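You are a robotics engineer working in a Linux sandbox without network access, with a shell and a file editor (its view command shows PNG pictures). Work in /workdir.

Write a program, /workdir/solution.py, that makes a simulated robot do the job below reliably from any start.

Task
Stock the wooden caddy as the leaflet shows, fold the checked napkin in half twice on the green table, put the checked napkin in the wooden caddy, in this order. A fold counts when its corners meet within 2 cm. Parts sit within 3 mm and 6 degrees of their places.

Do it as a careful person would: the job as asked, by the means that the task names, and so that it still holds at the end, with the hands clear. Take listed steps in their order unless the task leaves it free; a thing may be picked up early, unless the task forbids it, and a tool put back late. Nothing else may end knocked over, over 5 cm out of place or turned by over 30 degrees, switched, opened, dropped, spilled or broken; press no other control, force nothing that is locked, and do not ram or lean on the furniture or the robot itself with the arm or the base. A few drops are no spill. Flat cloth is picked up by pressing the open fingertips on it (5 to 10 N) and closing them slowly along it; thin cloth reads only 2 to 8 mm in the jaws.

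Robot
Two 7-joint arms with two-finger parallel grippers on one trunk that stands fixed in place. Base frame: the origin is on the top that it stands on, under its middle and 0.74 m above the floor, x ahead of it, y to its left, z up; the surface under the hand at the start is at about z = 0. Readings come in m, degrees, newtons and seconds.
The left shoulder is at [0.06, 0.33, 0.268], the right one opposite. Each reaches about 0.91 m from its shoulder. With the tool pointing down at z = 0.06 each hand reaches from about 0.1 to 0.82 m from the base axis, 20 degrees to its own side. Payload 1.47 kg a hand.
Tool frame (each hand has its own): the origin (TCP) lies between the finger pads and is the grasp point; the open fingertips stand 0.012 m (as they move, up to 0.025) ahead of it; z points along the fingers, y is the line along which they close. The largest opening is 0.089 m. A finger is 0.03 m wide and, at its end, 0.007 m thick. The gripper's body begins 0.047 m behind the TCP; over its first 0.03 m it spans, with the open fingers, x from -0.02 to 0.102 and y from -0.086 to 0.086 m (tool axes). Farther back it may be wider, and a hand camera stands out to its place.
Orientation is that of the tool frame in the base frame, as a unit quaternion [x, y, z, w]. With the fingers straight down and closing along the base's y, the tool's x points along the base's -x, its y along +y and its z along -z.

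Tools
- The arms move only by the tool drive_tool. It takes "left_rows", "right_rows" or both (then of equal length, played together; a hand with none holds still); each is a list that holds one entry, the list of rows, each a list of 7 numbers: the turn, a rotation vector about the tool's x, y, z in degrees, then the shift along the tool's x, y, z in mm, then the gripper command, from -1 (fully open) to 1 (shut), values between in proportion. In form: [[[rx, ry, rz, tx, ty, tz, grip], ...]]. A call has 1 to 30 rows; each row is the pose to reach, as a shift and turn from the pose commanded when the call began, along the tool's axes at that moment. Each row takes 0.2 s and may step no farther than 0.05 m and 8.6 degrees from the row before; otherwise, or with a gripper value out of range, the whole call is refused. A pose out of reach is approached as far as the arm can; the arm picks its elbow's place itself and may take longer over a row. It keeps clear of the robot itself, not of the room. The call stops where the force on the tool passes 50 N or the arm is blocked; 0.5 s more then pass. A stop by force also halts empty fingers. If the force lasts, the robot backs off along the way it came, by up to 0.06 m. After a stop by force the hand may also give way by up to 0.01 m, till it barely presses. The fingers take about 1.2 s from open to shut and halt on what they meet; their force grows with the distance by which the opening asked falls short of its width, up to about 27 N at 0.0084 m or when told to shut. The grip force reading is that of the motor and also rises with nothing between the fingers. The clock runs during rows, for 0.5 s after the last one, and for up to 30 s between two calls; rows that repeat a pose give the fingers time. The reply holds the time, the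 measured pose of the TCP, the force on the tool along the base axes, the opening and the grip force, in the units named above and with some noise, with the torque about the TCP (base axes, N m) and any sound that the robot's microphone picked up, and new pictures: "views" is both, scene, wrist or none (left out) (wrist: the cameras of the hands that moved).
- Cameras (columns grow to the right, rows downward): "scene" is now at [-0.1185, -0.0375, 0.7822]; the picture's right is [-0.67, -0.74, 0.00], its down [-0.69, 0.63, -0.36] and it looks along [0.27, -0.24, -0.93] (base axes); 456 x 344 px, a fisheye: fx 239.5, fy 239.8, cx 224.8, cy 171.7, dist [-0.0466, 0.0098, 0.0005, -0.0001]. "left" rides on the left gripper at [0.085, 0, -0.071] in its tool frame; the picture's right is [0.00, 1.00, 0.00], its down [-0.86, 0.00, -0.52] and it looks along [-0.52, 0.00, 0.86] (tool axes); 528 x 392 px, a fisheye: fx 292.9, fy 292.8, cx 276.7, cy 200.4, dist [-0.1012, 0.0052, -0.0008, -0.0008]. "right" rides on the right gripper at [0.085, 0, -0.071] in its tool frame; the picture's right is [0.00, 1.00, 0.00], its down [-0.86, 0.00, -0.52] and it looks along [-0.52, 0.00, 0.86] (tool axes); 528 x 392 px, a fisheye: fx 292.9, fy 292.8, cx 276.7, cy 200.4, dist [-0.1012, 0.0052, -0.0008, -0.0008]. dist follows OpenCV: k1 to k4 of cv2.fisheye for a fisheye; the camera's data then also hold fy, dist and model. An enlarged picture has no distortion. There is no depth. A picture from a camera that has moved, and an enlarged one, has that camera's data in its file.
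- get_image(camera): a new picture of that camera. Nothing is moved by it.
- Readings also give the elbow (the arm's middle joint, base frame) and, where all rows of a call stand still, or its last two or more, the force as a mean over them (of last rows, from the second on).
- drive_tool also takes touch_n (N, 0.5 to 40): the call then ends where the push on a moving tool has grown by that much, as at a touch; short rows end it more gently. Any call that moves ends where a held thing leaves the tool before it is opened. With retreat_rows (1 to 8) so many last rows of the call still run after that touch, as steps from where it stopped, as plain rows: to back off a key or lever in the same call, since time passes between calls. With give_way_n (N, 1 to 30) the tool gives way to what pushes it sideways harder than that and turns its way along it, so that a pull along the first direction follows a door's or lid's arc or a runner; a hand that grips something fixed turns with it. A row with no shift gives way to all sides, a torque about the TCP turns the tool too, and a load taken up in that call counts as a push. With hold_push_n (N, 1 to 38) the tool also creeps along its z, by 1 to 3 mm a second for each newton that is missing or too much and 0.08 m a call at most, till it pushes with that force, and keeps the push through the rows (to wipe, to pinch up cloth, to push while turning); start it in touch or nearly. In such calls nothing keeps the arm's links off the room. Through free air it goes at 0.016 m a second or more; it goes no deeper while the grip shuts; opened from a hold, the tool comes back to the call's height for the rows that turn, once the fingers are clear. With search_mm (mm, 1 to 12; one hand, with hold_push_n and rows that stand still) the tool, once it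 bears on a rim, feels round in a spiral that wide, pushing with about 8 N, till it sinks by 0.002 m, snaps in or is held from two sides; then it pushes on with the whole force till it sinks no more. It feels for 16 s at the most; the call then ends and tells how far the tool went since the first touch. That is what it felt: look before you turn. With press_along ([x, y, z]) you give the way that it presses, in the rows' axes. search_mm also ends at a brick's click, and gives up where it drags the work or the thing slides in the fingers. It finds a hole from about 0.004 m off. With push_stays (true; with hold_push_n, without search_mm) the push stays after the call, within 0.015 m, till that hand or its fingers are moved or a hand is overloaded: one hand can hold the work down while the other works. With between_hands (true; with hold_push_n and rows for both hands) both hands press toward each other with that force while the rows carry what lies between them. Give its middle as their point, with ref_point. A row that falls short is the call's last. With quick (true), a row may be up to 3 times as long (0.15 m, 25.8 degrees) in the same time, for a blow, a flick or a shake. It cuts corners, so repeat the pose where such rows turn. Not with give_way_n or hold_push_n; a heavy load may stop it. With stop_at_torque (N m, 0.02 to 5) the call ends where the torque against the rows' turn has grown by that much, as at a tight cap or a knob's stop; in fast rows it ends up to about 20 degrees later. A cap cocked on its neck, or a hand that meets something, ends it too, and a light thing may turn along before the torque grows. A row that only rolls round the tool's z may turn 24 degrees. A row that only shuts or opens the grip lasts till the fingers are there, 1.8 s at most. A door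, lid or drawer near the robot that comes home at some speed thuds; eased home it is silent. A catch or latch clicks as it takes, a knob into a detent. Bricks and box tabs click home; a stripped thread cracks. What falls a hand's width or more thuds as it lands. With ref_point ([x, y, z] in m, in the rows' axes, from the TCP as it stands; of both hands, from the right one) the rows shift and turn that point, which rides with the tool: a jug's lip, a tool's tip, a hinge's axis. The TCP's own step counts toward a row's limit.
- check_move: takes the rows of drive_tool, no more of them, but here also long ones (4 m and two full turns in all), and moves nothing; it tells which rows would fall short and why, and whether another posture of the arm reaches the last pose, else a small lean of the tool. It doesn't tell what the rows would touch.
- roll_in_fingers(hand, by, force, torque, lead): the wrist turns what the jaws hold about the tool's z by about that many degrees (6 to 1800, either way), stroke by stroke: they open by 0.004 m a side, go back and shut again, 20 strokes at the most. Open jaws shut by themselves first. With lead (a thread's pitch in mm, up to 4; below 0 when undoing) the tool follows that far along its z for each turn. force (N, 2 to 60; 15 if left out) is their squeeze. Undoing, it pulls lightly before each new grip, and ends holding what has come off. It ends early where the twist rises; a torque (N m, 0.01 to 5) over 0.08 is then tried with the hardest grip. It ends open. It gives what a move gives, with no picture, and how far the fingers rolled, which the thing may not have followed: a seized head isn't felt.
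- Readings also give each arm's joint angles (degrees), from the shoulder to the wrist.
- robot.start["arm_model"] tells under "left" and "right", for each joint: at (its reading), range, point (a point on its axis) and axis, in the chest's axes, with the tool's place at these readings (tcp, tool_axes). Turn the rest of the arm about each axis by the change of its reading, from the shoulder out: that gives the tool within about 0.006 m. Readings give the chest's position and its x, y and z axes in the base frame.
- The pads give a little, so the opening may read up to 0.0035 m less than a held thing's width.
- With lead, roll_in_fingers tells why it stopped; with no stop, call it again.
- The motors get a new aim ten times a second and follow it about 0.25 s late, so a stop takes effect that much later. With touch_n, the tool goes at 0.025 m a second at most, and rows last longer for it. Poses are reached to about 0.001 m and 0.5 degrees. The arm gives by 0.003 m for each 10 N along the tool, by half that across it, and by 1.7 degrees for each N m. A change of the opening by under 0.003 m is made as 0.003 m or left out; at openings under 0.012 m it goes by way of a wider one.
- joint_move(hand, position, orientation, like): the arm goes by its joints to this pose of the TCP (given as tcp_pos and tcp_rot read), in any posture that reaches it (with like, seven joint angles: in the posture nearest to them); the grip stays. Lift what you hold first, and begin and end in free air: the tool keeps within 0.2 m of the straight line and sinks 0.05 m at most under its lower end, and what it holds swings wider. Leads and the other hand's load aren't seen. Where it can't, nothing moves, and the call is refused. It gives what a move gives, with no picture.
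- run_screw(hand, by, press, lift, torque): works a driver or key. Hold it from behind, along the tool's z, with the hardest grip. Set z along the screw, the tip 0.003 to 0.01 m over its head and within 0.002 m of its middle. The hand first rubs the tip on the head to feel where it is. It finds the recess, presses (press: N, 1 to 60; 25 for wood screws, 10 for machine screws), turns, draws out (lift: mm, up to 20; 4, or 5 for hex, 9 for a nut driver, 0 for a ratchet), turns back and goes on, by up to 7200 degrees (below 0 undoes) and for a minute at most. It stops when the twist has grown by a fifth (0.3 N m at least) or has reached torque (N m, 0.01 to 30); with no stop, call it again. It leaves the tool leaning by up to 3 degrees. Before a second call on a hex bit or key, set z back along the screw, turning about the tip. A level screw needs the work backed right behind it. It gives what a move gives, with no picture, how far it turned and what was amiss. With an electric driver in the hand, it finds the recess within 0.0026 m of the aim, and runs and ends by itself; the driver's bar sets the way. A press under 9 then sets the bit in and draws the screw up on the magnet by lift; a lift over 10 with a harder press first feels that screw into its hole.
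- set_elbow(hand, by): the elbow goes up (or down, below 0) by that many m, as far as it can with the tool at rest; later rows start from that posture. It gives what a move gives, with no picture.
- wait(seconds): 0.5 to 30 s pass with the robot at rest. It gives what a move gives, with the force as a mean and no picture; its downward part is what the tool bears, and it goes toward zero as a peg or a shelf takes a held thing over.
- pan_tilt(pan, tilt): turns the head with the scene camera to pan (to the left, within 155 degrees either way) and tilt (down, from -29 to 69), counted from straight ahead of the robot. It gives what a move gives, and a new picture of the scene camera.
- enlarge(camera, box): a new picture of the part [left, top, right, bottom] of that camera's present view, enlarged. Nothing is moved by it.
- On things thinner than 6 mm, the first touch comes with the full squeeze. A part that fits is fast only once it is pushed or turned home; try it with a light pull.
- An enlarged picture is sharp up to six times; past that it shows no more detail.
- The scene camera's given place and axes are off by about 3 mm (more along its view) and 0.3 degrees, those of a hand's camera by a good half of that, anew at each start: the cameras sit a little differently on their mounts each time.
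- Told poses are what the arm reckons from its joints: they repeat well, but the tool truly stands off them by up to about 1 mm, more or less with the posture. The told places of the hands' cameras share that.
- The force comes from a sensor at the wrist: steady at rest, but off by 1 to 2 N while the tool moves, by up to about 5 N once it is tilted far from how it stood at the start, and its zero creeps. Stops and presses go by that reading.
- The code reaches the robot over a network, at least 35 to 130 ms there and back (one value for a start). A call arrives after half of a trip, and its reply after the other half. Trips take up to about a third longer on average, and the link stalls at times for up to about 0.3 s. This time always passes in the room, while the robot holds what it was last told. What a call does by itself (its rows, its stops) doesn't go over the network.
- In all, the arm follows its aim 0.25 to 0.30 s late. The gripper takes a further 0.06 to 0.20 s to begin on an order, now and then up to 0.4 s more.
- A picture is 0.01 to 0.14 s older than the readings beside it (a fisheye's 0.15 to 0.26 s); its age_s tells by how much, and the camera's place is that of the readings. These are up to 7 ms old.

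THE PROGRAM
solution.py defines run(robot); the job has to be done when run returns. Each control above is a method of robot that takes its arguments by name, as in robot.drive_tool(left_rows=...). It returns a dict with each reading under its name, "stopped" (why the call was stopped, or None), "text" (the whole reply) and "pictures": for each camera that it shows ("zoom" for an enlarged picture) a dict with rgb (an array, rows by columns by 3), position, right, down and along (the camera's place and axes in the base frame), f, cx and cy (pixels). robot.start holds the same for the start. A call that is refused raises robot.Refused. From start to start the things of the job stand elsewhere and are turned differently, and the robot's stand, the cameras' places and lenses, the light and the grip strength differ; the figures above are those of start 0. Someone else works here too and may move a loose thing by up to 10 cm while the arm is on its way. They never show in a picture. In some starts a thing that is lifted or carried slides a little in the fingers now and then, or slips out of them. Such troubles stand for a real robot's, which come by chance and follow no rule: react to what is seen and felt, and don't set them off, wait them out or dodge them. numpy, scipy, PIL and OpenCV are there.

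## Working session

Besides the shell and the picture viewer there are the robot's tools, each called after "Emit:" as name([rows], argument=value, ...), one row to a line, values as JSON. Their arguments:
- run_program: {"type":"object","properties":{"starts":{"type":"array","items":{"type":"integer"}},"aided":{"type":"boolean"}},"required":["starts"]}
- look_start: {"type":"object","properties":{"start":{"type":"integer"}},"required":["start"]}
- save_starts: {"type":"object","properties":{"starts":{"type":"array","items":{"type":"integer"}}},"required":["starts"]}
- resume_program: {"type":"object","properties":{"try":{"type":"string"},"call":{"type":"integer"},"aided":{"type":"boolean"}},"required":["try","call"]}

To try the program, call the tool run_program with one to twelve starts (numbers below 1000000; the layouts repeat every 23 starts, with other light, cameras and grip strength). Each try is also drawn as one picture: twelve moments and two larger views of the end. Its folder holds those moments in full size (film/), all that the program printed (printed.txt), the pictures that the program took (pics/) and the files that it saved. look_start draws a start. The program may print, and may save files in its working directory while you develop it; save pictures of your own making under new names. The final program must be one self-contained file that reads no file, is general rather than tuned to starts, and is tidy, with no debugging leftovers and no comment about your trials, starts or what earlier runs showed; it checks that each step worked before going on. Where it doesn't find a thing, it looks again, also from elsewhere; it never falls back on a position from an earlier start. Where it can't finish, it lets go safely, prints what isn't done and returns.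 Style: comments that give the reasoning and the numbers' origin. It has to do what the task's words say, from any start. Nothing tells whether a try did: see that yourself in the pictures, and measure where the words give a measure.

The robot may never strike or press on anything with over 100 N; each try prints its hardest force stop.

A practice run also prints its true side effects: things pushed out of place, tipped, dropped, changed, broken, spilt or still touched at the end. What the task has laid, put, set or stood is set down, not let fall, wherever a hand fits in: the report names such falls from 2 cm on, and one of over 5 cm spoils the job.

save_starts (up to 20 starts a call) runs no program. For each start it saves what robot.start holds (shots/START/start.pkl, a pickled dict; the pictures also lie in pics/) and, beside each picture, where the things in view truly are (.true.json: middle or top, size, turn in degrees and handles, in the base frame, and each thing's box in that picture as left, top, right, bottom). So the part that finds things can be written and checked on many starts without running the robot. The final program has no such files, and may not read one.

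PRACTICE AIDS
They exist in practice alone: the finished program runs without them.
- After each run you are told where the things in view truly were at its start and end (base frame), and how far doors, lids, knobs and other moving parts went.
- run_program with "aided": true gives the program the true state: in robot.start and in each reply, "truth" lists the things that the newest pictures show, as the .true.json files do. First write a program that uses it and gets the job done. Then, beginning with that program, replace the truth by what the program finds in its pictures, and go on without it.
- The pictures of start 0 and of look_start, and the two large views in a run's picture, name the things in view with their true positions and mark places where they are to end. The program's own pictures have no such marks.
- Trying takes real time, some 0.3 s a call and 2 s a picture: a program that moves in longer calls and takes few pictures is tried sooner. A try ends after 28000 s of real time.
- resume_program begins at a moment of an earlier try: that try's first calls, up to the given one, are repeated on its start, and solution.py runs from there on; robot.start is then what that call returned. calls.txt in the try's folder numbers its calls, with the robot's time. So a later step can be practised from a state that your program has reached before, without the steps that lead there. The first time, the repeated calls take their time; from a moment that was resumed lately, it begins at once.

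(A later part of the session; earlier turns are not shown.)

Emit:
run_program(starts=[100,81,97,93,79,69,67,70,94,101,102,103], aided=true)

```text
start 100: the program ran to its end; ended at 220 s after 135 calls; force stops 0; side effects: none; picture: runs/086_start100/film.png
truly, at the start (base frame, m): white shaker middle [0.717, -0.297, 0.048], turned 135.0 degrees; black shaker middle [0.674, -0.419, 0.048], turned 135.0 degrees; red sauce bottle middle [0.552, -0.462, 0.055], turned 135.0 degrees; green sauce bottle middle [0.729, -0.364, 0.055], turned 135.0 degrees; orange sauce bottle middle [0.607, -0.407, 0.055], turned 135.0 degrees; ranch bottle middle [0.662, -0.352, 0.055], turned 135.0 degrees; lime juice bottle middle [0.619, -0.474, 0.055], turned 135.0 degrees; checked napkin middle [0.194, 0.027, 0.014], its own corners [[0.247, 0.031, 0.001], [0.231, -0.055, 0.004], [0.12, -0.092, 0.001], [0.168, 0.155, 0.001]], 35% lying open; green table top [0.214, -0.26, 0.0], turned 135.0 degrees; wooden caddy top [0.508, -0.227, 0.006], turned 135.0 degrees; table caddy leaflet middle [0.309, -0.598, 0.133], turned 115.0 degrees; wooden caddy middle [0.486, -0.249, 0.015], turned 135.0 degrees; bottle board middle [0.654, -0.399, 0.004], turned 135.0 degrees
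truly, at the end (base frame, m): white shaker middle [0.717, -0.297, 0.048], turned 135.0 degrees; black shaker middle [0.674, -0.419, 0.048], turned 135.0 degrees; red sauce bottle middle [0.552, -0.462, 0.055], turned 135.0 degrees; green sauce bottle middle [0.729, -0.364, 0.055], turned 135.0 degrees; orange sauce bottle middle [0.607, -0.407, 0.055], turned 135.0 degrees; ranch bottle middle [0.662, -0.352, 0.055], turned 135.0 degrees; lime juice bottle middle [0.619, -0.474, 0.055], turned 135.0 degrees; checked napkin middle [0.504, -0.222, 0.01], its own corners [[0.395, -0.219, 0.008], [0.395, -0.215, 0.008], [0.389, -0.22, 0.007], [0.395, -0.22, 0.009]], 25% lying open; green table top [0.214, -0.26, 0.0], turned 135.0 degrees; wooden caddy top [0.508, -0.227, 0.006], turned 135.0 degrees; wooden caddy middle [0.486, -0.249, 0.015], turned 135.0 degrees; bottle board middle [0.654, -0.399, 0.004], turned 135.0 degrees; table caddy leaflet middle [0.309, -0.598, 0.133], turned 115.0 degrees; soup bowl middle [0.368, 0.679, 0.194], turned -135.0 degrees
{'attempts': 1, 'recess': 0.006} cr(0.36 0.75) cr(0.17 0.36) cl(0.22 0.61) lw2.3[10,1:1.0] rw2.3[5:1.3] D289 f(0:4,-1 0.39 7,-3) f(1:-1,2 0.26 3,1) 
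 fold1@66 -4,1 -8,8 | P(350,167 0.93) el( 0.12 12,-2) er(0:-0,-1 0.12 5,0) lw4.0[14,7,13,-13,-9,-15:1.7] rw4.0[-6,-21,-1,3,12,0:2.0] over 0.00 
 pinched2 1,-2,5 -6,5,0 J-156 | 
 hung 1,-2,4 -4,-6,0 J-149 | el( 0.26 2,-21) er(1:1,-1 0.27 -2,-5) t(1:-4,2 0.35 g7,2) stray 12.4 
 laid2 1,-4,4 -6,-13,0 J-161 | 
 hung 1,-4,5 -7,-6,1 J-146 | el( 0.27 5,-20) er(1:0,1 0.20 -1,-5) t(1:-4,1 0.35 g5,4) stray 7.9 
 laid2 1,-3,4 -4,-10,-1 J-156 | 
 hung 0,-3,4 -8,-5,1 J-145 | el( 0.32 5,-21) er(1:1,0 0.19 -2,-7) t(1:-3,2 0.33 g6,6) stray 8.1 
 laid2 0,-3,5 -4,-9,-1 J-156 | 
 fold2@114 -4,-9 1,-6 -1,-4 M10 | W(291,315) tray [-1.4, -3.0, 0.0] 0.4 P(171,176 0.92) rw5.0[21,-4:1.9] 
 pinched@128 -5,-9 0,-4 -1,-4 M10 | 
 tray@133 1,-8 -4,-4 -3,-3 M8 | W(291,314) tray [0.0, -0.1, 0.0] 0.0 room [4.5, 4.3, 6.0] [47. 25.] [0.166 0.17 ] elb-316@58 real 629

start 81: the program ran to its end; ended at 207 s after 131 calls; force stops 0; side effects: none; picture: runs/086_start81/film.png
truly, at the start (base frame, m): white shaker middle [0.717, -0.297, 0.048], turned 135.0 degrees; black shaker middle [0.674, -0.419, 0.048], turned 135.0 degrees; red sauce bottle middle [0.552, -0.462, 0.055], turned 135.0 degrees; green sauce bottle middle [0.729, -0.364, 0.055], turned 135.0 degrees; orange sauce bottle middle [0.607, -0.407, 0.055], turned 135.0 degrees; ranch bottle middle [0.662, -0.352, 0.055], turned 135.0 degrees; lime juice bottle middle [0.619, -0.474, 0.055], turned 135.0 degrees; checked napkin middle [0.194, 0.027, 0.014], its own corners [[0.247, 0.031, 0.001], [0.231, -0.055, 0.004], [0.12, -0.092, 0.001], [0.168, 0.155, 0.001]], 35% lying open; green table top [0.214, -0.26, 0.0], turned 135.0 degrees; wooden caddy top [0.508, -0.227, 0.006], turned 135.0 degrees; table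 caddy leaflet middle [0.359, -0.606, 0.133], turned 116.0 degrees; wooden caddy middle [0.486, -0.249, 0.015], turned 135.0 degrees; bottle board middle [0.654, -0.399, 0.004], turned 135.0 degrees
truly, at the end (base frame, m): white shaker middle [0.717, -0.297, 0.048], turned 135.0 degrees; black shaker middle [0.674, -0.419, 0.048], turned 135.0 degrees; red sauce bottle middle [0.552, -0.462, 0.055], turned 135.0 degrees; green sauce bottle middle [0.729, -0.364, 0.055], turned 135.0 degrees; orange sauce bottle middle [0.607, -0.407, 0.055], turned 135.0 degrees; ranch bottle middle [0.662, -0.352, 0.055], turned 135.0 degrees; lime juice bottle middle [0.619, -0.474, 0.055], turned 135.0 degrees; checked napkin middle [0.505, -0.222, 0.01], its own corners [[0.396, -0.22, 0.008], [0.398, -0.212, 0.008], [0.392, -0.217, 0.007], [0.396, -0.221, 0.009]], 25% lying open; green table top [0.214, -0.26, 0.0], turned 135.0 degrees; wooden caddy top [0.508, -0.227, 0.006], turned 135.0 degrees; wooden caddy middle [0.486, -0.249, 0.015], turned 135.0 degrees; bottle board middle [0.654, -0.399, 0.004], turned 135.0 degrees; table caddy leaflet middle [0.359, -0.606, 0.133], turned 116.0 degrees; soup bowl middle [0.368, 0.679, 0.194], turned -135.0 degrees
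{'attempts': 1, 'recess': 0.006} cr(0.34 0.79) cr(0.20 0.40) cl(0.23 0.71) lw2.5[5:1.3] rw2.5[3:1.3] D288 f(0:2,8 0.37 8,6) f(1:-1,3 0.29 5,0) 
 fold1@65 -6,6 -8,9 | P(351,169 0.93) el( 0.14 11,1) er(0:0,-1 0.10 6,-0) lw4.0[25,-1,-9,3:1.2] rw4.0[-1,-10,0,1:2.0] over 0.00 
 pinched2 0,-1,5 -7,6,0 J-154 | 
 hung 0,-1,4 -7,-7,1 J-150 | el( 0.29 0,-19) er(1:2,-3 0.25 -2,-1) t(1:-2,0 0.36 g6,-2) stray 10.3 
 laid2 0,-1,4 -5,-12,-1 J-161 | 
 hung 1,-1,5 -6,-5,0 J-146 | el( 0.28 -0,-16) er(1:2,-1 0.22 -1,1) t(1:-3,-0 0.37 g5,-2) stray 8.9 
 laid2 1,-1,5 -5,-11,-1 J-155 | 
 hung 0,0,5 -5,-4,0 J-145 | el( 0.30 -1,-18) er(1:2,-1 0.20 -3,-3) t(1:-2,0 0.37 g8,2) stray 7.4 
 laid2 0,-1,5 -4,-9,-1 J-154 | 
 fold2@111 -4,-9 -6,-11 -5,-8 M13 | W(290,314) tray [-2.1, -3.0, 0.0] -0.2 P(171,174 0.91) rw4.7[2:2.5] 
 pinched@124 -4,-8 -6,-8 -5,-8 M11 | 
 tray@129 1,-8 -5,-8 -4,-7 M9 | W(291,315) tray [0.0, -0.1, 0.0] 0.0 room [5.2, 5.1, 6.0] [47. 22.] [0.166 0.173] elb-317@57 real 536

start 97: the program ran to its end; ended at 218 s after 131 calls; force stops 0; side effects: none; picture: runs/086_start97/film.png
truly, at the start (base frame, m): white shaker middle [0.717, -0.297, 0.048], turned 135.0 degrees; black shaker middle [0.674, -0.419, 0.048], turned 135.0 degrees; red sauce bottle middle [0.552, -0.462, 0.055], turned 135.0 degrees; green sauce bottle middle [0.729, -0.364, 0.055], turned 135.0 degrees; orange sauce bottle middle [0.607, -0.407, 0.055], turned 135.0 degrees; ranch bottle middle [0.662, -0.352, 0.055], turned 135.0 degrees; lime juice bottle middle [0.619, -0.474, 0.055], turned 135.0 degrees; checked napkin middle [0.194, 0.027, 0.014], its own corners [[0.247, 0.031, 0.001], [0.231, -0.055, 0.004], [0.12, -0.092, 0.001], [0.168, 0.155, 0.001]], 35%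 lying open; green table top [0.214, -0.26, 0.0], turned 135.0 degrees; wooden caddy top [0.508, -0.227, 0.006], turned 135.0 degrees; table caddy leaflet middle [0.249, -0.62, 0.133], turned 119.0 degrees; wooden caddy middle [0.486, -0.249, 0.015], turned 135.0 degrees; bottle board middle [0.654, -0.399, 0.004], turned 135.0 degrees
truly, at the end (base frame, m): white shaker middle [0.717, -0.297, 0.048], turned 135.0 degrees; black shaker middle [0.674, -0.419, 0.048], turned 135.0 degrees; red sauce bottle middle [0.552, -0.462, 0.055], turned 135.0 degrees; green sauce bottle middle [0.729, -0.364, 0.055], turned 135.0 degrees; orange sauce bottle middle [0.607, -0.407, 0.055], turned 135.0 degrees; ranch bottle middle [0.662, -0.352, 0.055], turned 135.0 degrees; lime juice bottle middle [0.619, -0.474, 0.055], turned 135.0 degrees; checked napkin middle [0.503, -0.221, 0.01], its own corners [[0.393, -0.219, 0.008], [0.395, -0.213, 0.007], [0.39, -0.218, 0.007], [0.392, -0.22, 0.009]], 25% lying open; green table top [0.214, -0.26, 0.0], turned 135.0 degrees; wooden caddy top [0.508, -0.227, 0.006], turned 135.0 degrees; wooden caddy middle [0.486, -0.249, 0.015], turned 135.0 degrees; bottle board middle [0.654, -0.399, 0.004], turned 135.0 degrees; soup bowl middle [0.368, 0.679, 0.194], turned -135.0 degrees
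{'attempts': 1, 'recess': 0.006} cr(0.35 0.84) cr(0.20 0.41) cl(0.18 0.62) lw2.4[20,5:0.7] rw1.9[2:1.3] D283 f(0:3,2 0.37 6,-3) f(1:1,1 0.26 5,-1) 
 fold1@74 -4,-1 -7,6 | P(348,167 0.93) el( 0.12 9,-4) er(0:1,-4 0.12 6,-3) lw4.3[23,9,-9:1.0] rw4.3[-16,12,-2:1.8] over 0.00 
 pinched2 1,-2,2 -4,6,0 J-156 | 
 hung 0,-3,1 -13,-4,-1 J-149 | el( 0.26 -1,-16) er(1:4,-4 0.22 1,-1) t(1:-0,-1 0.36 g3,-2) stray 8.9 
 laid2 0,-3,1 -4,-11,-1 J-160 | 
 hung 1,-4,1 -9,-2,-1 J-145 | el( 0.26 -1,-17) er(1:4,-1 0.19 0,-2) t(1:-1,-1 0.36 g4,2) stray 6.6 
 laid2 1,-2,1 -4,-8,-2 J-155 | 
 fold2@111 -4,-8 -4,-8 -3,-6 M9 | W(291,314) tray [-0.0, -1.5, 0.0] 0.2 P(171,174 0.92) rw4.8[5:2.5] 
 pinched@124 -3,-8 -4,-8 -2,-6 M9 | 
 tray@129 0,-7 -3,-7 -3,-6 M8 | W(291,314) tray [-0.0, -0.1, 0.0] 0.0 room [5.3, 3.4, 6.0] [46. 24.] [0.166 0.171] elb-317@66 real 520

start 93: the program ran to its end; ended at 204 s after 129 calls; force stops 0; side effects: none; picture: runs/086_start93/film.png
truly, at the start (base frame, m): white shaker middle [0.717, -0.297, 0.048], turned 135.0 degrees; black shaker middle [0.674, -0.419, 0.048], turned 135.0 degrees; red sauce bottle middle [0.552, -0.462, 0.055], turned 135.0 degrees; green sauce bottle middle [0.729, -0.364, 0.055], turned 135.0 degrees; orange sauce bottle middle [0.607, -0.407, 0.055], turned 135.0 degrees; ranch bottle middle [0.662, -0.352, 0.055], turned 135.0 degrees; lime juice bottle middle [0.619, -0.474, 0.055], turned 135.0 degrees; checked napkin middle [0.194, 0.027, 0.014], its own corners [[0.247, 0.031, 0.001], [0.231, -0.055, 0.004], [0.12, -0.092, 0.001], [0.168, 0.155, 0.001]], 35% lying open; green table top [0.214, -0.26, 0.0], turned 135.0 degrees; wooden caddy top [0.508, -0.227, 0.006], turned 135.0 degrees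; table caddy leaflet middle [0.346, -0.633, 0.133], turned 123.0 degrees; wooden caddy middle [0.486, -0.249, 0.015], turned 135.0 degrees
truly, at the end (base frame, m): white shaker middle [0.717, -0.297, 0.048], turned 135.0 degrees; black shaker middle [0.674, -0.419, 0.048], turned 135.0 degrees; red sauce bottle middle [0.552, -0.462, 0.055], turned 135.0 degrees; green sauce bottle middle [0.729, -0.364, 0.055], turned 135.0 degrees; orange sauce bottle middle [0.607, -0.407, 0.055], turned 135.0 degrees; ranch bottle middle [0.662, -0.352, 0.055], turned 135.0 degrees; lime juice bottle middle [0.619, -0.474, 0.055], turned 135.0 degrees; checked napkin middle [0.505, -0.221, 0.01], its own corners [[0.395, -0.213, 0.008], [0.397, -0.208, 0.007], [0.393, -0.212, 0.007], [0.393, -0.216, 0.008]], 24% lying open; green table top [0.214, -0.26, 0.0], turned 135.0 degrees; wooden caddy top [0.508, -0.227, 0.006], turned 135.0 degrees; wooden caddy middle [0.486, -0.249, 0.015], turned 135.0 degrees; bottle board middle [0.654, -0.399, 0.004], turned 135.0 degrees; table caddy leaflet middle [0.346, -0.633, 0.133], turned 123.0 degrees; soup bowl middle [0.368, 0.679, 0.194], turned -135.0 degrees
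{'attempts': 1, 'recess': 0.006} cr(0.29 0.75) cr(0.23 0.37) cl(0.22 0.69) lw1.9[9:1.3] rw1.9[23,6:0.6] D283 f(0:2,2 0.38 1,-4) f(1:-1,-0 0.25 -2,1) 
 fold1@66 -4,6 -7,7 | P(349,168 0.93) el( 0.15 8,0) er(0:0,-2 0.12 5,1) lw4.0[7:1.7] rw4.3[-5:1.7] over 0.00 
 pinched2 0,-3,2 -6,1,0 J-156 | 
 hung 1,-2,2 -6,-3,1 J-150 | el( 0.27 1,-20) er(2:-0,-3 0.30 -10,-14) t(1:-2,-1 0.40 g6,-2) stray 12.0 
 laid2 0,-3,2 -5,-13,0 J-161 | 
 hung 0,-3,1 -4,-2,0 J-146 | el( 0.27 1,-21) er(1:1,-3 0.21 -3,-5) t(1:-2,-2 0.40 g6,4) stray 7.2 
 laid2 1,-2,2 -4,-8,-1 J-156 | 
 hung 1,-2,1 -4,-1,0 J-144 | el( 0.25 -0,-17) er(1:1,-0 0.20 -1,-0) t(1:-3,0 0.41 g5,-0) stray 8.1 
 laid2 1,-2,2 -5,-8,-1 J-155 | 
 fold2@109 -5,-8 -4,-8 -2,-5 M9 | W(291,314) tray [-0.0, -1.5, 0.0] 0.5 P(171,175 0.89) rw4.8[4:2.5] 
 pinched@122 -6,-8 -3,-8 -2,-6 M10 | 
 tray@127 0,-6 -3,-8 -2,-5 M9 | W(291,314) tray [0.0, -0.1, 0.0] 0.0 room [6.0, 6.0, 6.0] [44. 18.] [0.166 0.173] elb-320@58 real 530

start 79: the program ran to its end; ended at 203 s after 129 calls; force stops 0; side effects: none; picture: runs/086_start79/film.png
truly, at the start (base frame, m): white shaker middle [0.717, -0.297, 0.048], turned 135.0 degrees; black shaker middle [0.674, -0.419, 0.048], turned 135.0 degrees; red sauce bottle middle [0.552, -0.462, 0.055], turned 135.0 degrees; green sauce bottle middle [0.729, -0.364, 0.055], turned 135.0 degrees; orange sauce bottle middle [0.607, -0.407, 0.055], turned 135.0 degrees; ranch bottle middle [0.662, -0.352, 0.055], turned 135.0 degrees; lime juice bottle middle [0.619, -0.474, 0.055], turned 135.0 degrees; checked napkin middle [0.194, 0.027, 0.014], its own corners [[0.247, 0.031, 0.001], [0.231, -0.055, 0.004], [0.12, -0.092, 0.001], [0.168, 0.155, 0.001]], 35% lying open; green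 table top [0.214, -0.26, 0.0], turned 135.0 degrees; wooden caddy top [0.508, -0.227, 0.006], turned 135.0 degrees; table caddy leaflet middle [0.297, -0.539, 0.133], turned 148.0 degrees; wooden caddy middle [0.486, -0.249, 0.015], turned 135.0 degrees; bottle board middle [0.654, -0.399, 0.004], turned 135.0 degrees
truly, at the end (base frame, m): white shaker middle [0.717, -0.297, 0.048], turned 135.0 degrees; black shaker middle [0.674, -0.419, 0.048], turned 135.0 degrees; red sauce bottle middle [0.552, -0.462, 0.055], turned 135.0 degrees; green sauce bottle middle [0.729, -0.364, 0.055], turned 135.0 degrees; orange sauce bottle middle [0.607, -0.407, 0.055], turned 135.0 degrees; ranch bottle middle [0.662, -0.352, 0.055], turned 135.0 degrees; lime juice bottle middle [0.619, -0.474, 0.055], turned 135.0 degrees; checked napkin middle [0.504, -0.219, 0.01], its own corners [[0.394, -0.213, 0.008], [0.395, -0.21, 0.008], [0.391, -0.213, 0.007], [0.393, -0.214, 0.009]], 25% lying open; green table top [0.214, -0.26, 0.0], turned 135.0 degrees; wooden caddy top [0.508, -0.227, 0.006], turned 135.0 degrees; wooden caddy middle [0.486, -0.249, 0.015], turned 135.0 degrees; bottle board middle [0.654, -0.399, 0.004], turned 135.0 degrees; table caddy leaflet middle [0.297, -0.539, 0.133], turned 148.0 degrees; soup bowl middle [0.368, 0.679, 0.194], turned -135.0 degrees
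{'attempts': 1, 'recess': 0.003} cr(0.53 0.84) cr(0.24 0.44) cl(0.21 0.64) lw1.9[6:1.3] rw2.4[6:1.3] D288 f(0:4,1 0.42 9,-5) f(1:-0,3 0.31 6,-2) 
 fold1@65 -1,-1 -5,1 | P(346,168 0.93) el( 0.13 8,-5) er(0:2,-3 0.13 4,-4) lw4.1[15,7:1.3] rw4.3[-15,4:2.2] over 0.00 
 pinched2 1,-2,1 -4,1,0 J-155 | 
 hung 1,-1,1 -13,-4,1 J-148 | el( 0.26 8,-20) er(2:0,-2 0.30 -7,-12) t(1:-1,1 0.39 g3,-4) stray 11.3 
 laid2 0,-1,1 -6,-13,-1 J-160 | 
 hung 0,-1,1 -8,-2,0 J-145 | el( 0.23 4,-19) er(1:4,-0 0.20 -2,-0) t(1:-0,1 0.35 g6,-0) stray 7.7 
 laid2 1,-2,1 -5,-9,-1 J-156 | 
 hung 0,-1,2 -9,-2,1 J-143 | el( 0.23 2,-18) er(1:4,0 0.21 -3,1) t(1:-0,1 0.36 g7,-1) stray 7.3 
 laid2 1,-1,2 -4,-8,-1 J-155 | 
 fold2@109 -5,-8 2,-6 3,-4 M9 | W(291,314) tray [0.0, -1.5, 0.0] 0.2 P(170,176 0.91) rw4.8[12:2.5] 
 pinched@122 -5,-8 3,-3 4,-1 M11 | 
 tray@127 1,-5 -1,-4 -1,-3 M5 | W(291,314) tray [-0.0, -0.1, 0.0] 0.0 room [6.1, 6.6, 6.0] [43. 20.] [0.166 0.171] elb-320@57 real 526

start 69: the program ran to its end; ended at 228 s after 132 calls; force stops 0; side effects: none; picture: runs/086_start69/film.png
truly, at the start (base frame, m): white shaker middle [0.717, -0.297, 0.048], turned 135.0 degrees; black shaker middle [0.674, -0.419, 0.048], turned 135.0 degrees; red sauce bottle middle [0.552, -0.462, 0.055], turned 135.0 degrees; green sauce bottle middle [0.729, -0.364, 0.055], turned 135.0 degrees; orange sauce bottle middle [0.607, -0.407, 0.055], turned 135.0 degrees; ranch bottle middle [0.662, -0.352, 0.055], turned 135.0 degrees; lime juice bottle middle [0.619, -0.474, 0.055], turned 135.0 degrees; checked napkin middle [0.194, 0.027, 0.014], its own corners [[0.247, 0.031, 0.001], [0.231, -0.055, 0.004], [0.12, -0.092, 0.001], [0.168, 0.155, 0.001]], 35% lying open; green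 table top [0.214, -0.26, 0.0], turned 135.0 degrees; wooden caddy top [0.508, -0.227, 0.006], turned 135.0 degrees; table caddy leaflet middle [0.249, -0.608, 0.133], turned 127.0 degrees; wooden caddy middle [0.486, -0.249, 0.015], turned 135.0 degrees; bottle board middle [0.654, -0.399, 0.004], turned 135.0 degrees
truly, at the end (base frame, m): white shaker middle [0.717, -0.297, 0.048], turned 135.0 degrees; black shaker middle [0.674, -0.419, 0.048], turned 135.0 degrees; red sauce bottle middle [0.552, -0.462, 0.055], turned 135.0 degrees; green sauce bottle middle [0.729, -0.364, 0.055], turned 135.0 degrees; orange sauce bottle middle [0.607, -0.407, 0.055], turned 135.0 degrees; ranch bottle middle [0.662, -0.352, 0.055], turned 135.0 degrees; lime juice bottle middle [0.619, -0.474, 0.055], turned 135.0 degrees; checked napkin middle [0.504, -0.218, 0.01], its own corners [[0.394, -0.215, 0.008], [0.396, -0.208, 0.007], [0.392, -0.214, 0.007], [0.394, -0.216, 0.009]], 24% lying open; green table top [0.214, -0.26, 0.0], turned 135.0 degrees; wooden caddy top [0.508, -0.227, 0.006], turned 135.0 degrees; wooden caddy middle [0.486, -0.249, 0.015], turned 135.0 degrees; bottle board middle [0.654, -0.399, 0.004], turned 135.0 degrees; soup bowl middle [0.368, 0.679, 0.194], turned -135.0 degrees
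{'attempts': 1, 'recess': 0.003} cr(0.32 0.77) cr(0.34 0.35) cl(0.21 0.66) lw2.3[7:1.3] rw2.3[16,-10,-7:1.1] D285 f(0:4,-4 0.40 6,-10) f(1:1,1 0.25 4,-1) 
 fold1@67 -4,4 -6,6 | P(348,167 0.92) el( 0.13 4,-3) er(0:3,-1 0.15 6,-1) lw4.1[12,10,4:1.0] rw4.3[-10,-6,3:2.0] over 0.00 
 pinched2 1,-1,2 -5,4,0 J-157 | 
 hung 0,0,2 -8,-3,1 J-149 | el( 0.27 6,-16) er(1:4,-2 0.27 -1,2) t(1:0,1 0.39 g5,-5) stray 11.7 
 laid2 1,-1,2 -6,-12,-1 J-161 | 
 hung 0,-1,1 -8,-1,0 J-145 | el( 0.26 -3,-13) er(1:4,-0 0.22 -2,2) t(1:-0,1 0.38 g6,-3) stray 9.7 
 laid2 1,-1,2 -5,-9,-1 J-156 | 
 hung 0,-1,1 -8,0,0 J-143 | el( 0.28 0,-11) er(1:4,1 0.22 1,3) t(1:-0,1 0.39 g4,-3) stray 8.9 
 laid2 1,-1,2 -6,-8,-1 J-156 | 
 fold2@112 -6,-8 -4,-8 -3,-7 M10 | W(290,314) tray [0.7, -1.5, 0.0] 0.2 P(171,176 0.90) rw4.3[9:2.5] 
 pinched@125 -6,-8 -4,-7 -4,-6 M10 | 
 tray@130 -1,-7 -4,-7 -4,-6 M8 | W(290,313) tray [-0.7, -0.1, 0.0] 0.0 room [8.3, 7.0, 6.0] [43. 20.] [0.166 0.172] elb-322@59 real 584

start 67: the program ran to its end; ended at 148 s after 81 calls; force stops 0; side effects: napkin is still touched; picture: runs/086_start67/film.png
truly, at the start (base frame, m): white shaker middle [0.717, -0.297, 0.048], turned 135.0 degrees; black shaker middle [0.674, -0.419, 0.048], turned 135.0 degrees; red sauce bottle middle [0.552, -0.462, 0.055], turned 135.0 degrees; green sauce bottle middle [0.729, -0.364, 0.055], turned 135.0 degrees; orange sauce bottle middle [0.607, -0.407, 0.055], turned 135.0 degrees; ranch bottle middle [0.662, -0.352, 0.055], turned 135.0 degrees; lime juice bottle middle [0.619, -0.474, 0.055], turned 135.0 degrees; checked napkin middle [0.194, 0.027, 0.014], its own corners [[0.247, 0.031, 0.001], [0.231, -0.056, 0.004], [0.12, -0.092, 0.001], [0.168, 0.155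, 0.001]], 35% lying open; green table top [0.214, -0.26, 0.0], turned 135.0 degrees; wooden caddy top [0.508, -0.227, 0.006], turned 135.0 degrees; table caddy leaflet middle [0.334, -0.637, 0.133], turned 153.0 degrees; wooden caddy middle [0.486, -0.249, 0.015], turned 135.0 degrees
truly, at the end (base frame, m): white shaker middle [0.717, -0.297, 0.048], turned 135.0 degrees; black shaker middle [0.674, -0.419, 0.048], turned 135.0 degrees; red sauce bottle middle [0.552, -0.462, 0.055], turned 135.0 degrees; green sauce bottle middle [0.729, -0.364, 0.055], turned 135.0 degrees; orange sauce bottle middle [0.607, -0.407, 0.055], turned 135.0 degrees; ranch bottle middle [0.662, -0.352, 0.055], turned 135.0 degrees; lime juice bottle middle [0.619, -0.474, 0.055], turned 135.0 degrees; checked napkin middle [0.316, 0.052, 0.219], its own corners [[0.2, 0.149, 0.042], [0.422, -0.029, 0.083], [0.429, -0.063, 0.345], [0.197, 0.168, 0.345]], 11% lying open; green table top [0.214, -0.26, 0.0], turned 135.0 degrees; wooden caddy top [0.508, -0.227, 0.006], turned 135.0 degrees; wooden caddy middle [0.486, -0.249, 0.015], turned 135.0 degrees
{'attempts': 1, 'recess': 0.006} cr(0.34 0.76) cr(0.20 0.45) cl(0.22 0.60) lw2.4[5:1.3] rw2.0[23,1:0.6] D284 f(0:4,3 0.31 -23,2) f(1:-8,-42 1.36 8,33) f(0:3,4 0.29 -22,3) f(1:-9,-44 1.36 9,31) f(0:3,3 0.29 -26,2) f(1:-7,-48 1.31 10,34) f(0:2,3 0.27 -24,5) f(1:-1,-56 1.14 29,35) AFRESH the napkin doesn't hang flat from the fingers TROUBLE the napkin doesn't hang flat from the fingers elb-322@63 real 366

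start 70: the program ran to its end; ended at 203 s after 123 calls; force stops 0; side effects: none; picture: runs/086_start70/film.png
truly, at the start (base frame, m): white shaker middle [0.717, -0.297, 0.048], turned 135.0 degrees; black shaker middle [0.674, -0.419, 0.048], turned 135.0 degrees; red sauce bottle middle [0.552, -0.462, 0.055], turned 135.0 degrees; green sauce bottle middle [0.729, -0.364, 0.055], turned 135.0 degrees; orange sauce bottle middle [0.607, -0.407, 0.055], turned 135.0 degrees; ranch bottle middle [0.662, -0.352, 0.055], turned 135.0 degrees; lime juice bottle middle [0.619, -0.474, 0.055], turned 135.0 degrees; checked napkin middle [0.194, 0.027, 0.014], its own corners [[0.247, 0.031, 0.001], [0.231, -0.055, 0.004], [0.12, -0.092, 0.001], [0.168, 0.155, 0.001]], 35% lying open; green table top [0.214, -0.26, 0.0], turned 135.0 degrees; wooden caddy top [0.508, -0.227, 0.006], turned 135.0 degrees; table caddy leaflet middle [0.346, -0.633, 0.133], turned 123.0 degrees; wooden caddy middle [0.486, -0.249, 0.015], turned 135.0 degrees; bottle board middle [0.654, -0.399, 0.004], turned 135.0 degrees
truly, at the end (base frame, m): white shaker middle [0.717, -0.297, 0.048], turned 135.0 degrees; black shaker middle [0.674, -0.419, 0.048], turned 135.0 degrees; red sauce bottle middle [0.552, -0.462, 0.055], turned 135.0 degrees; green sauce bottle middle [0.729, -0.364, 0.055], turned 135.0 degrees; orange sauce bottle middle [0.607, -0.407, 0.055], turned 135.0 degrees; ranch bottle middle [0.662, -0.352, 0.055], turned 135.0 degrees; lime juice bottle middle [0.619, -0.474, 0.055], turned 135.0 degrees; checked napkin middle [0.501, -0.217, 0.01], its own corners [[0.391, -0.213, 0.01], [0.392, -0.207, 0.008], [0.389, -0.21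, 0.007], [0.394, -0.211, 0.011]], 24% lying open; green table top [0.214, -0.26, 0.0], turned 135.0 degrees; wooden caddy top [0.508, -0.227, 0.006], turned 135.0 degrees; wooden caddy middle [0.486, -0.249, 0.015], turned 135.0 degrees; bottle board middle [0.654, -0.399, 0.004], turned 135.0 degrees; table caddy leaflet middle [0.346, -0.633, 0.133], turned 123.0 degrees; soup bowl middle [0.368, 0.679, 0.194], turned -135.0 degrees
{'attempts': 1, 'recess': 0.003} cr(0.31 0.72) cr(0.21 0.39) cl(0.24 0.66) lw2.4[15,3:0.8] rw2.4[23,-0:0.6] D286 f(0:4,0 0.41 5,-8) f(1:1,1 0.27 2,-1) 
 fold1@67 -1,5 -4,1 | P(349,168 0.92) el( 0.16 4,-2) er(0:2,-1 0.18 2,-1) lw4.3[22,-4:1.0] rw4.1[-16,-2:2.2] over 0.00 
 pinched2 0,4,4 -4,1,0 J-157 | 
 hung 0,4,4 -8,1,0 J-149 | el( 0.28 -6,-8) er(1:3,-2 0.23 -0,8) t(1:-1,1 0.37 g4,-11) stray 9.9 
 laid2 1,4,4 -4,-11,-2 J-161 | 
 hung 1,5,4 -8,3,-1 J-144 | el( 0.27 -4,-11) er(1:2,-0 0.17 -4,2) t(1:-1,1 0.35 g7,-3) stray 5.3 
 laid2 1,4,4 -1,-6,-2 J-156 | 
 fold2@103 -2,-5 -5,-1 -3,-4 M6 | W(291,314) tray [0.0, -3.0, 0.0] 0.3 P(169,173 0.90) rw6.0[10:2.5] 
 pinched@116 -2,-5 -4,-1 -3,-6 M6 | 
 tray@121 0,-4 -4,-1 -4,-5 M6 | W(290,314) tray [-0.7, -0.1, 0.0] 0.0 room [9.7, 5.7, 6.0] [40. 20.] [0.165 0.17 ] elb-320@59 real 536

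start 94: the program ran to its end; ended at 198 s after 121 calls; force stops 0; side effects: none; picture: runs/086_start94/film.png
truly, at the start (base frame, m): white shaker middle [0.717, -0.297, 0.048], turned 135.0 degrees; black shaker middle [0.674, -0.419, 0.048], turned 135.0 degrees; red sauce bottle middle [0.552, -0.462, 0.055], turned 135.0 degrees; green sauce bottle middle [0.729, -0.364, 0.055], turned 135.0 degrees; orange sauce bottle middle [0.607, -0.407, 0.055], turned 135.0 degrees; ranch bottle middle [0.662, -0.352, 0.055], turned 135.0 degrees; lime juice bottle middle [0.619, -0.474, 0.055], turned 135.0 degrees; checked napkin middle [0.194, 0.027, 0.014], its own corners [[0.247, 0.031, 0.001], [0.231, -0.055, 0.004], [0.12, -0.092, 0.001], [0.168, 0.155, 0.001]], 35% lying open; green table top [0.214, -0.26, 0.0], turned 135.0 degrees; wooden caddy top [0.508, -0.227, 0.006], turned 135.0 degrees; table caddy leaflet middle [0.264, -0.628, 0.133], turned 122.0 degrees; wooden caddy middle [0.486, -0.249, 0.015], turned 135.0 degrees
truly, at the end (base frame, m): white shaker middle [0.717, -0.297, 0.048], turned 135.0 degrees; black shaker middle [0.674, -0.419, 0.048], turned 135.0 degrees; red sauce bottle middle [0.552, -0.462, 0.055], turned 135.0 degrees; green sauce bottle middle [0.729, -0.364, 0.055], turned 135.0 degrees; orange sauce bottle middle [0.607, -0.407, 0.055], turned 135.0 degrees; ranch bottle middle [0.662, -0.352, 0.055], turned 135.0 degrees; lime juice bottle middle [0.619, -0.474, 0.055], turned 135.0 degrees; checked napkin middle [0.505, -0.221, 0.01], its own corners [[0.397, -0.216, 0.008], [0.396, -0.211, 0.007], [0.393, -0.215, 0.007], [0.396, -0.218, 0.008]], 24% lying open; green table top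 [0.214, -0.26, 0.0], turned 135.0 degrees; wooden caddy top [0.508, -0.227, 0.006], turned 135.0 degrees; wooden caddy middle [0.486, -0.249, 0.015], turned 135.0 degrees; bottle board middle [0.654, -0.399, 0.004], turned 135.0 degrees; soup bowl middle [0.368, 0.679, 0.194], turned -135.0 degrees
{'attempts': 1, 'recess': 0.006} cr(0.37 0.80) cr(0.19 0.43) cl(0.24 0.70) lw2.3[-3:1.3] rw2.0[12,5:0.9] D284 f(0:2,2 0.39 1,-4) f(1:0,3 0.28 -0,5) 
 fold1@65 -6,-3 -6,6 | P(345,167 0.93) el( 0.12 4,-2) er(0:3,-6 0.13 8,-3) lw3.9[15,5:1.2] rw3.9[-8,-4:1.7] over 0.00 
 pinched2 1,-5,1 -7,3,0 J-156 | 
 hung 1,-5,2 -12,-1,0 J-150 | el( 0.31 -16,-2) er(1:2,-0 0.26 -6,8) t(1:-2,-0 0.39 g9,-8) stray 11.6 
 laid2 1,-5,2 -7,-11,-1 J-161 | 
 hung 1,-5,2 -8,1,0 J-145 | el( 0.23 -2,-12) er(1:1,-2 0.17 -5,7) t(1:-2,-1 0.38 g8,-7) stray 6.4 
 laid2 0,-4,2 -5,-6,-1 J-155 | 
 fold2@101 -5,-6 -8,-8 -4,-4 M11 | W(290,312) tray [-2.2, -0.7, 0.0] 0.3 P(171,173 0.92) rw4.3[1:2.5] 
 pinched@114 -5,-6 -6,-6 -4,-3 M9 | 
 tray@119 -1,-5 -5,-5 -4,-3 M7 | W(289,312) tray [-0.5, -0.5, 0.0] -0.2 room [6.1, 5.4, 6.0] [45. 20.] [0.164 0.171] elb-324@57 real 488

start 101: the program ran to its end; ended at 242 s after 150 calls; force stops 0; side effects: none; picture: runs/086_start101/film.png
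truly, at the start (base frame, m): white shaker middle [0.717, -0.297, 0.048], turned 135.0 degrees; black shaker middle [0.674, -0.419, 0.048], turned 135.0 degrees; red sauce bottle middle [0.552, -0.462, 0.055], turned 135.0 degrees; green sauce bottle middle [0.729, -0.364, 0.055], turned 135.0 degrees; orange sauce bottle middle [0.607, -0.407, 0.055], turned 135.0 degrees; ranch bottle middle [0.662, -0.352, 0.055], turned 135.0 degrees; lime juice bottle middle [0.619, -0.474, 0.055], turned 135.0 degrees; checked napkin middle [0.194, 0.027, 0.014], its own corners [[0.247, 0.031, 0.001], [0.231, -0.055, 0.004], [0.12, -0.092, 0.001], [0.168, 0.155, 0.001]], 35% lying open; green table top [0.214, -0.26, 0.0], turned 135.0 degrees; wooden caddy top [0.508, -0.227, 0.006], turned 135.0 degrees; table caddy leaflet middle [0.329, -0.606, 0.133], turned 120.0 degrees; wooden caddy middle [0.486, -0.249, 0.015], turned 135.0 degrees
truly, at the end (base frame, m): white shaker middle [0.717, -0.297, 0.048], turned 135.0 degrees; black shaker middle [0.674, -0.419, 0.048], turned 135.0 degrees; red sauce bottle middle [0.552, -0.462, 0.055], turned 135.0 degrees; green sauce bottle middle [0.729, -0.364, 0.055], turned 135.0 degrees; orange sauce bottle middle [0.607, -0.407, 0.055], turned 135.0 degrees; ranch bottle middle [0.662, -0.352, 0.055], turned 135.0 degrees; lime juice bottle middle [0.619, -0.474, 0.055], turned 135.0 degrees; checked napkin middle [0.506, -0.221, 0.01], its own corners [[0.394, -0.22, 0.007], [0.398, -0.213, 0.007], [0.394, -0.217, 0.007], [0.396, -0.22, 0.008]], 25% lying open; green table top [0.214, -0.26, 0.0], turned 135.0 degrees; wooden caddy top [0.508, -0.227, 0.006], turned 135.0 degrees; wooden caddy middle [0.486, -0.249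, 0.015], turned 135.0 degrees; bottle board middle [0.654, -0.399, 0.004], turned 135.0 degrees; table caddy leaflet middle [0.329, -0.606, 0.133], turned 120.0 degrees; soup bowl middle [0.368, 0.679, 0.194], turned -135.0 degrees
{'attempts': 1, 'recess': 0.003} cr(0.32 0.80) cr(0.17 0.40) cl(0.19 0.55) lw2.0[14,-14,6:1.3] rw2.3[-1:1.3] D287 f(0:2,1 0.40 3,-5) f(1:-1,2 0.27 0,-1) 
 fold1@67 -2,-1 -6,1 | P(345,168 0.93) el( 0.12 8,1) er(0:0,-3 0.13 4,-1) lw4.9[10,9,-0:1.4] rw3.2[-4,-13,-4:2.1] over 0.00 
 pinched2 0,-1,3 -5,1,0 J-156 | 
 again@87 -5,-1 -5,2 | el( 0.14 -1,-1) er(0:1,1 0.15 3,3) lw4.3[23,10,10,-19,-17,-3:1.5] rw4.0[-13,5,-4,-1,-2,1:2.1] over 0.00 
 pinched2 0,1,1 -5,1,0 J-156 | 
 hung 0,1,2 -7,-3,1 J-149 | el( 0.27 1,-12) er(1:2,0 0.24 -2,1) t(1:-2,2 0.37 g7,-2) stray 10.3 
 laid2 0,1,1 -6,-10,-1 J-161 | 
 hung 1,1,1 -4,-1,1 J-145 | el( 0.24 1,-8) er(1:1,1 0.20 -2,3) t(1:-2,1 0.37 g6,-4) stray 8.6 
 laid2 1,1,2 -5,-8,-1 J-156 | 
 hung 0,1,1 -4,-1,1 J-144 | el( 0.24 -2,-11) er(1:1,-0 0.20 -6,1) t(1:-2,0 0.36 g9,-1) stray 8.2 
 laid2 1,1,2 -6,-8,-1 J-155 | 
 fold2@130 -6,-8 -4,-11 -2,-9 M12 | W(290,313) tray [-2.1, -3.0, 0.0] -0.1 P(172,175 0.92) rw4.9[-0:2.5] 
 pinched@143 -6,-8 -3,-8 -2,-9 M10 | 
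 tray@148 0,-6 -4,-6 -2,-8 M8 | W(291,313) tray [-0.0, -0.1, 0.0] 0.0 room [4.0, 6.4, 6.0] [49. 21.] [0.164 0.173] elb-322@59 real 738

start 102: the program ran to its end; ended at 254 s after 163 calls; force stops 0; side effects: none; picture: runs/086_start102/film.png
truly, at the start (base frame, m): white shaker middle [0.717, -0.297, 0.048], turned 135.0 degrees; black shaker middle [0.674, -0.419, 0.048], turned 135.0 degrees; red sauce bottle middle [0.552, -0.462, 0.055], turned 135.0 degrees; green sauce bottle middle [0.729, -0.364, 0.055], turned 135.0 degrees; orange sauce bottle middle [0.607, -0.407, 0.055], turned 135.0 degrees; ranch bottle middle [0.662, -0.352, 0.055], turned 135.0 degrees; lime juice bottle middle [0.619, -0.474, 0.055], turned 135.0 degrees; checked napkin middle [0.194, 0.027, 0.014], its own corners [[0.247, 0.031, 0.001], [0.231, -0.055, 0.004], [0.12, -0.092, 0.001], [0.168, 0.155, 0.001]], 35% lying open; green table top [0.214, -0.26, 0.0], turned 135.0 degrees; wooden caddy top [0.508, -0.227, 0.006], turned 135.0 degrees; table caddy leaflet middle [0.297, -0.539, 0.133], turned 148.0 degrees; wooden caddy middle [0.486, -0.249, 0.015], turned 135.0 degrees; bottle board middle [0.654, -0.399, 0.004], turned 135.0 degrees
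truly, at the end (base frame, m): white shaker middle [0.717, -0.297, 0.048], turned 135.0 degrees; black shaker middle [0.674, -0.419, 0.048], turned 135.0 degrees; red sauce bottle middle [0.552, -0.462, 0.055], turned 135.0 degrees; green sauce bottle middle [0.729, -0.364, 0.055], turned 135.0 degrees; orange sauce bottle middle [0.607, -0.407, 0.055], turned 135.0 degrees; ranch bottle middle [0.662, -0.352, 0.055], turned 135.0 degrees; lime juice bottle middle [0.619, -0.474, 0.055], turned 135.0 degrees; checked napkin middle [0.513, -0.217, 0.012], its own corners [[0.4, -0.206, 0.007], [0.412, -0.193, 0.008], [0.407, -0.2, 0.007], [0.398, -0.207, 0.007]], 24% lying open; green table top [0.214, -0.26, 0.0], turned 135.0 degrees; wooden caddy top [0.508, -0.227, 0.006], turned 135.0 degrees; wooden caddy middle [0.486, -0.249, 0.015], turned 135.0 degrees; bottle board middle [0.654, -0.399, 0.004], turned 135.0 degrees; table caddy leaflet middle [0.297, -0.539, 0.133], turned 148.0 degrees; soup bowl middle [0.368, 0.679, 0.194], turned -135.0 degrees
{'attempts': 1, 'recess': 0.003} cr(0.31 0.77) cr(0.16 0.42) cl(0.20 0.55) lw2.3[13,-11,-11,20,9:0.9] rw2.1[9:1.3] D287 f(0:0,2 0.39 2,-6) f(1:-2,1 0.24 1,-2) 
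 fold1@69 0,1 -4,7 | P(352,167 0.93) el( 0.13 14,0) er(0:3,-0 0.12 8,-1) lw4.8[8:1.7] rw2.7[5:1.7] over 0.00 
 pinched2 1,-2,2 -3,1,0 J-156 | 
 again@87 1,-2 -3,1 | el( 0.11 2,-1) er(3:2,3 0.12 -6,4) lw4.0[21,11,-10,-4:1.0] rw3.6[-17,-8,5,-0:2.2] over 0.00 
 pinched2 1,-1,3 -3,1,0 J-156 | 
 again@103 -4,-6 -2,1 | el( 0.11 7,1) er(0:4,4 0.15 12,6) lw6.1[19,10,-9:0.8] rw4.8[-8,-6,-6:1.7] over 0.00 
 pinched2 1,-2,4 0,-3,0 J-154 | 
 hung 1,-2,4 -1,-6,6 J-148 | el( 0.25 2,-17) er(1:3,2 0.23 4,-11) t(1:-1,2 0.31 g-0,11) stray 9.6 
 laid2 0,-3,4 -8,-10,-1 J-160 | 
 hung 0,-3,3 1,-5,6 J-146 | el( 0.21 1,-18) er(1:3,1 0.21 2,-14) t(1:-1,1 0.31 g2,14) stray 7.9 
 laid2 0,-3,4 -7,-8,0 J-156 | 
 hung 1,-3,4 1,-5,6 J-145 | el( 0.23 2,-19) er(1:3,2 0.19 2,-16) t(1:-0,2 0.33 g2,16) stray 7.3 
 laid2 1,-2,4 -7,-7,0 J-156 | 
 fold2@143 -6,-8 -1,-18 1,-15 M18 | W(294,317) tray [-1.4, -3.0, 0.0] 1.0 P(173,181 0.92) rw8.0[3:2.5] 
 pinched@156 -8,-8 -3,-17 0,-14 M17 | 
 tray@161 -1,-8 -0,-20 -1,-18 M20 | W(294,317) tray [-0.0, -0.1, 0.0] 0.0 room [5.3, 14.3, 6.0] [44.  2.] [0.162 0.185] elb-323@61 real 773

start 103: the program ran to its end; ended at 145 s after 82 calls; force stops 0; side effects: napkin is still touched; picture: runs/086_start103/film.png
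truly, at the start (base frame, m): white shaker middle [0.717, -0.297, 0.048], turned 135.0 degrees; black shaker middle [0.674, -0.419, 0.048], turned 135.0 degrees; red sauce bottle middle [0.552, -0.462, 0.055], turned 135.0 degrees; green sauce bottle middle [0.729, -0.364, 0.055], turned 135.0 degrees; orange sauce bottle middle [0.607, -0.407, 0.055], turned 135.0 degrees; ranch bottle middle [0.662, -0.352, 0.055], turned 135.0 degrees; lime juice bottle middle [0.619, -0.474, 0.055], turned 135.0 degrees; checked napkin middle [0.194, 0.027, 0.014], its own corners [[0.247, 0.031, 0.001], [0.231, -0.055, 0.004], [0.12, -0.092, 0.001], [0.168, 0.155, 0.001]], 35% lying open; green table top [0.214, -0.26, 0.0], turned 135.0 degrees; wooden caddy top [0.508, -0.227, 0.006], turned 135.0 degrees; table caddy leaflet middle [0.293, -0.552, 0.133], turned 147.0 degrees; wooden caddy middle [0.486, -0.249, 0.015], turned 135.0 degrees
truly, at the end (base frame, m): white shaker middle [0.717, -0.297, 0.048], turned 135.0 degrees; black shaker middle [0.674, -0.419, 0.048], turned 135.0 degrees; red sauce bottle middle [0.552, -0.462, 0.055], turned 135.0 degrees; green sauce bottle middle [0.729, -0.364, 0.055], turned 135.0 degrees; orange sauce bottle middle [0.607, -0.407, 0.055], turned 135.0 degrees; ranch bottle middle [0.662, -0.352, 0.055], turned 135.0 degrees; lime juice bottle middle [0.619, -0.474, 0.055], turned 135.0 degrees; checked napkin middle [0.316, 0.048, 0.221], its own corners [[0.196, 0.134, 0.044], [0.427, -0.036, 0.085], [0.43, -0.068, 0.345], [0.193, 0.167, 0.345]], 11% lying open; green table top [0.214, -0.26, 0.0], turned 135.0 degrees; wooden caddy top [0.508, -0.227, 0.006], turned 135.0 degrees; wooden caddy middle [0.486, -0.249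, 0.015], turned 135.0 degrees
{'attempts': 1, 'recess': 0.006} cr(0.32 0.78) cr(0.20 0.43) cl(0.21 0.62) lw2.1[8:1.3] rw2.1[16,-2:0.8] D288 f(0:3,-3 0.33 -32,0) f(1:16,-50 2.15 26,39) f(0:3,-2 0.29 -33,1) f(1:15,-49 2.01 25,39) f(0:2,-2 0.27 -32,2) f(1:14,-47 1.87 23,39) f(0:3,-2 0.27 -30,0) f(1:-4,-54 1.48 31,35) AFRESH the napkin doesn't hang flat from the fingers TROUBLE the napkin doesn't hang flat from the fingers elb-323@64 real 367
```

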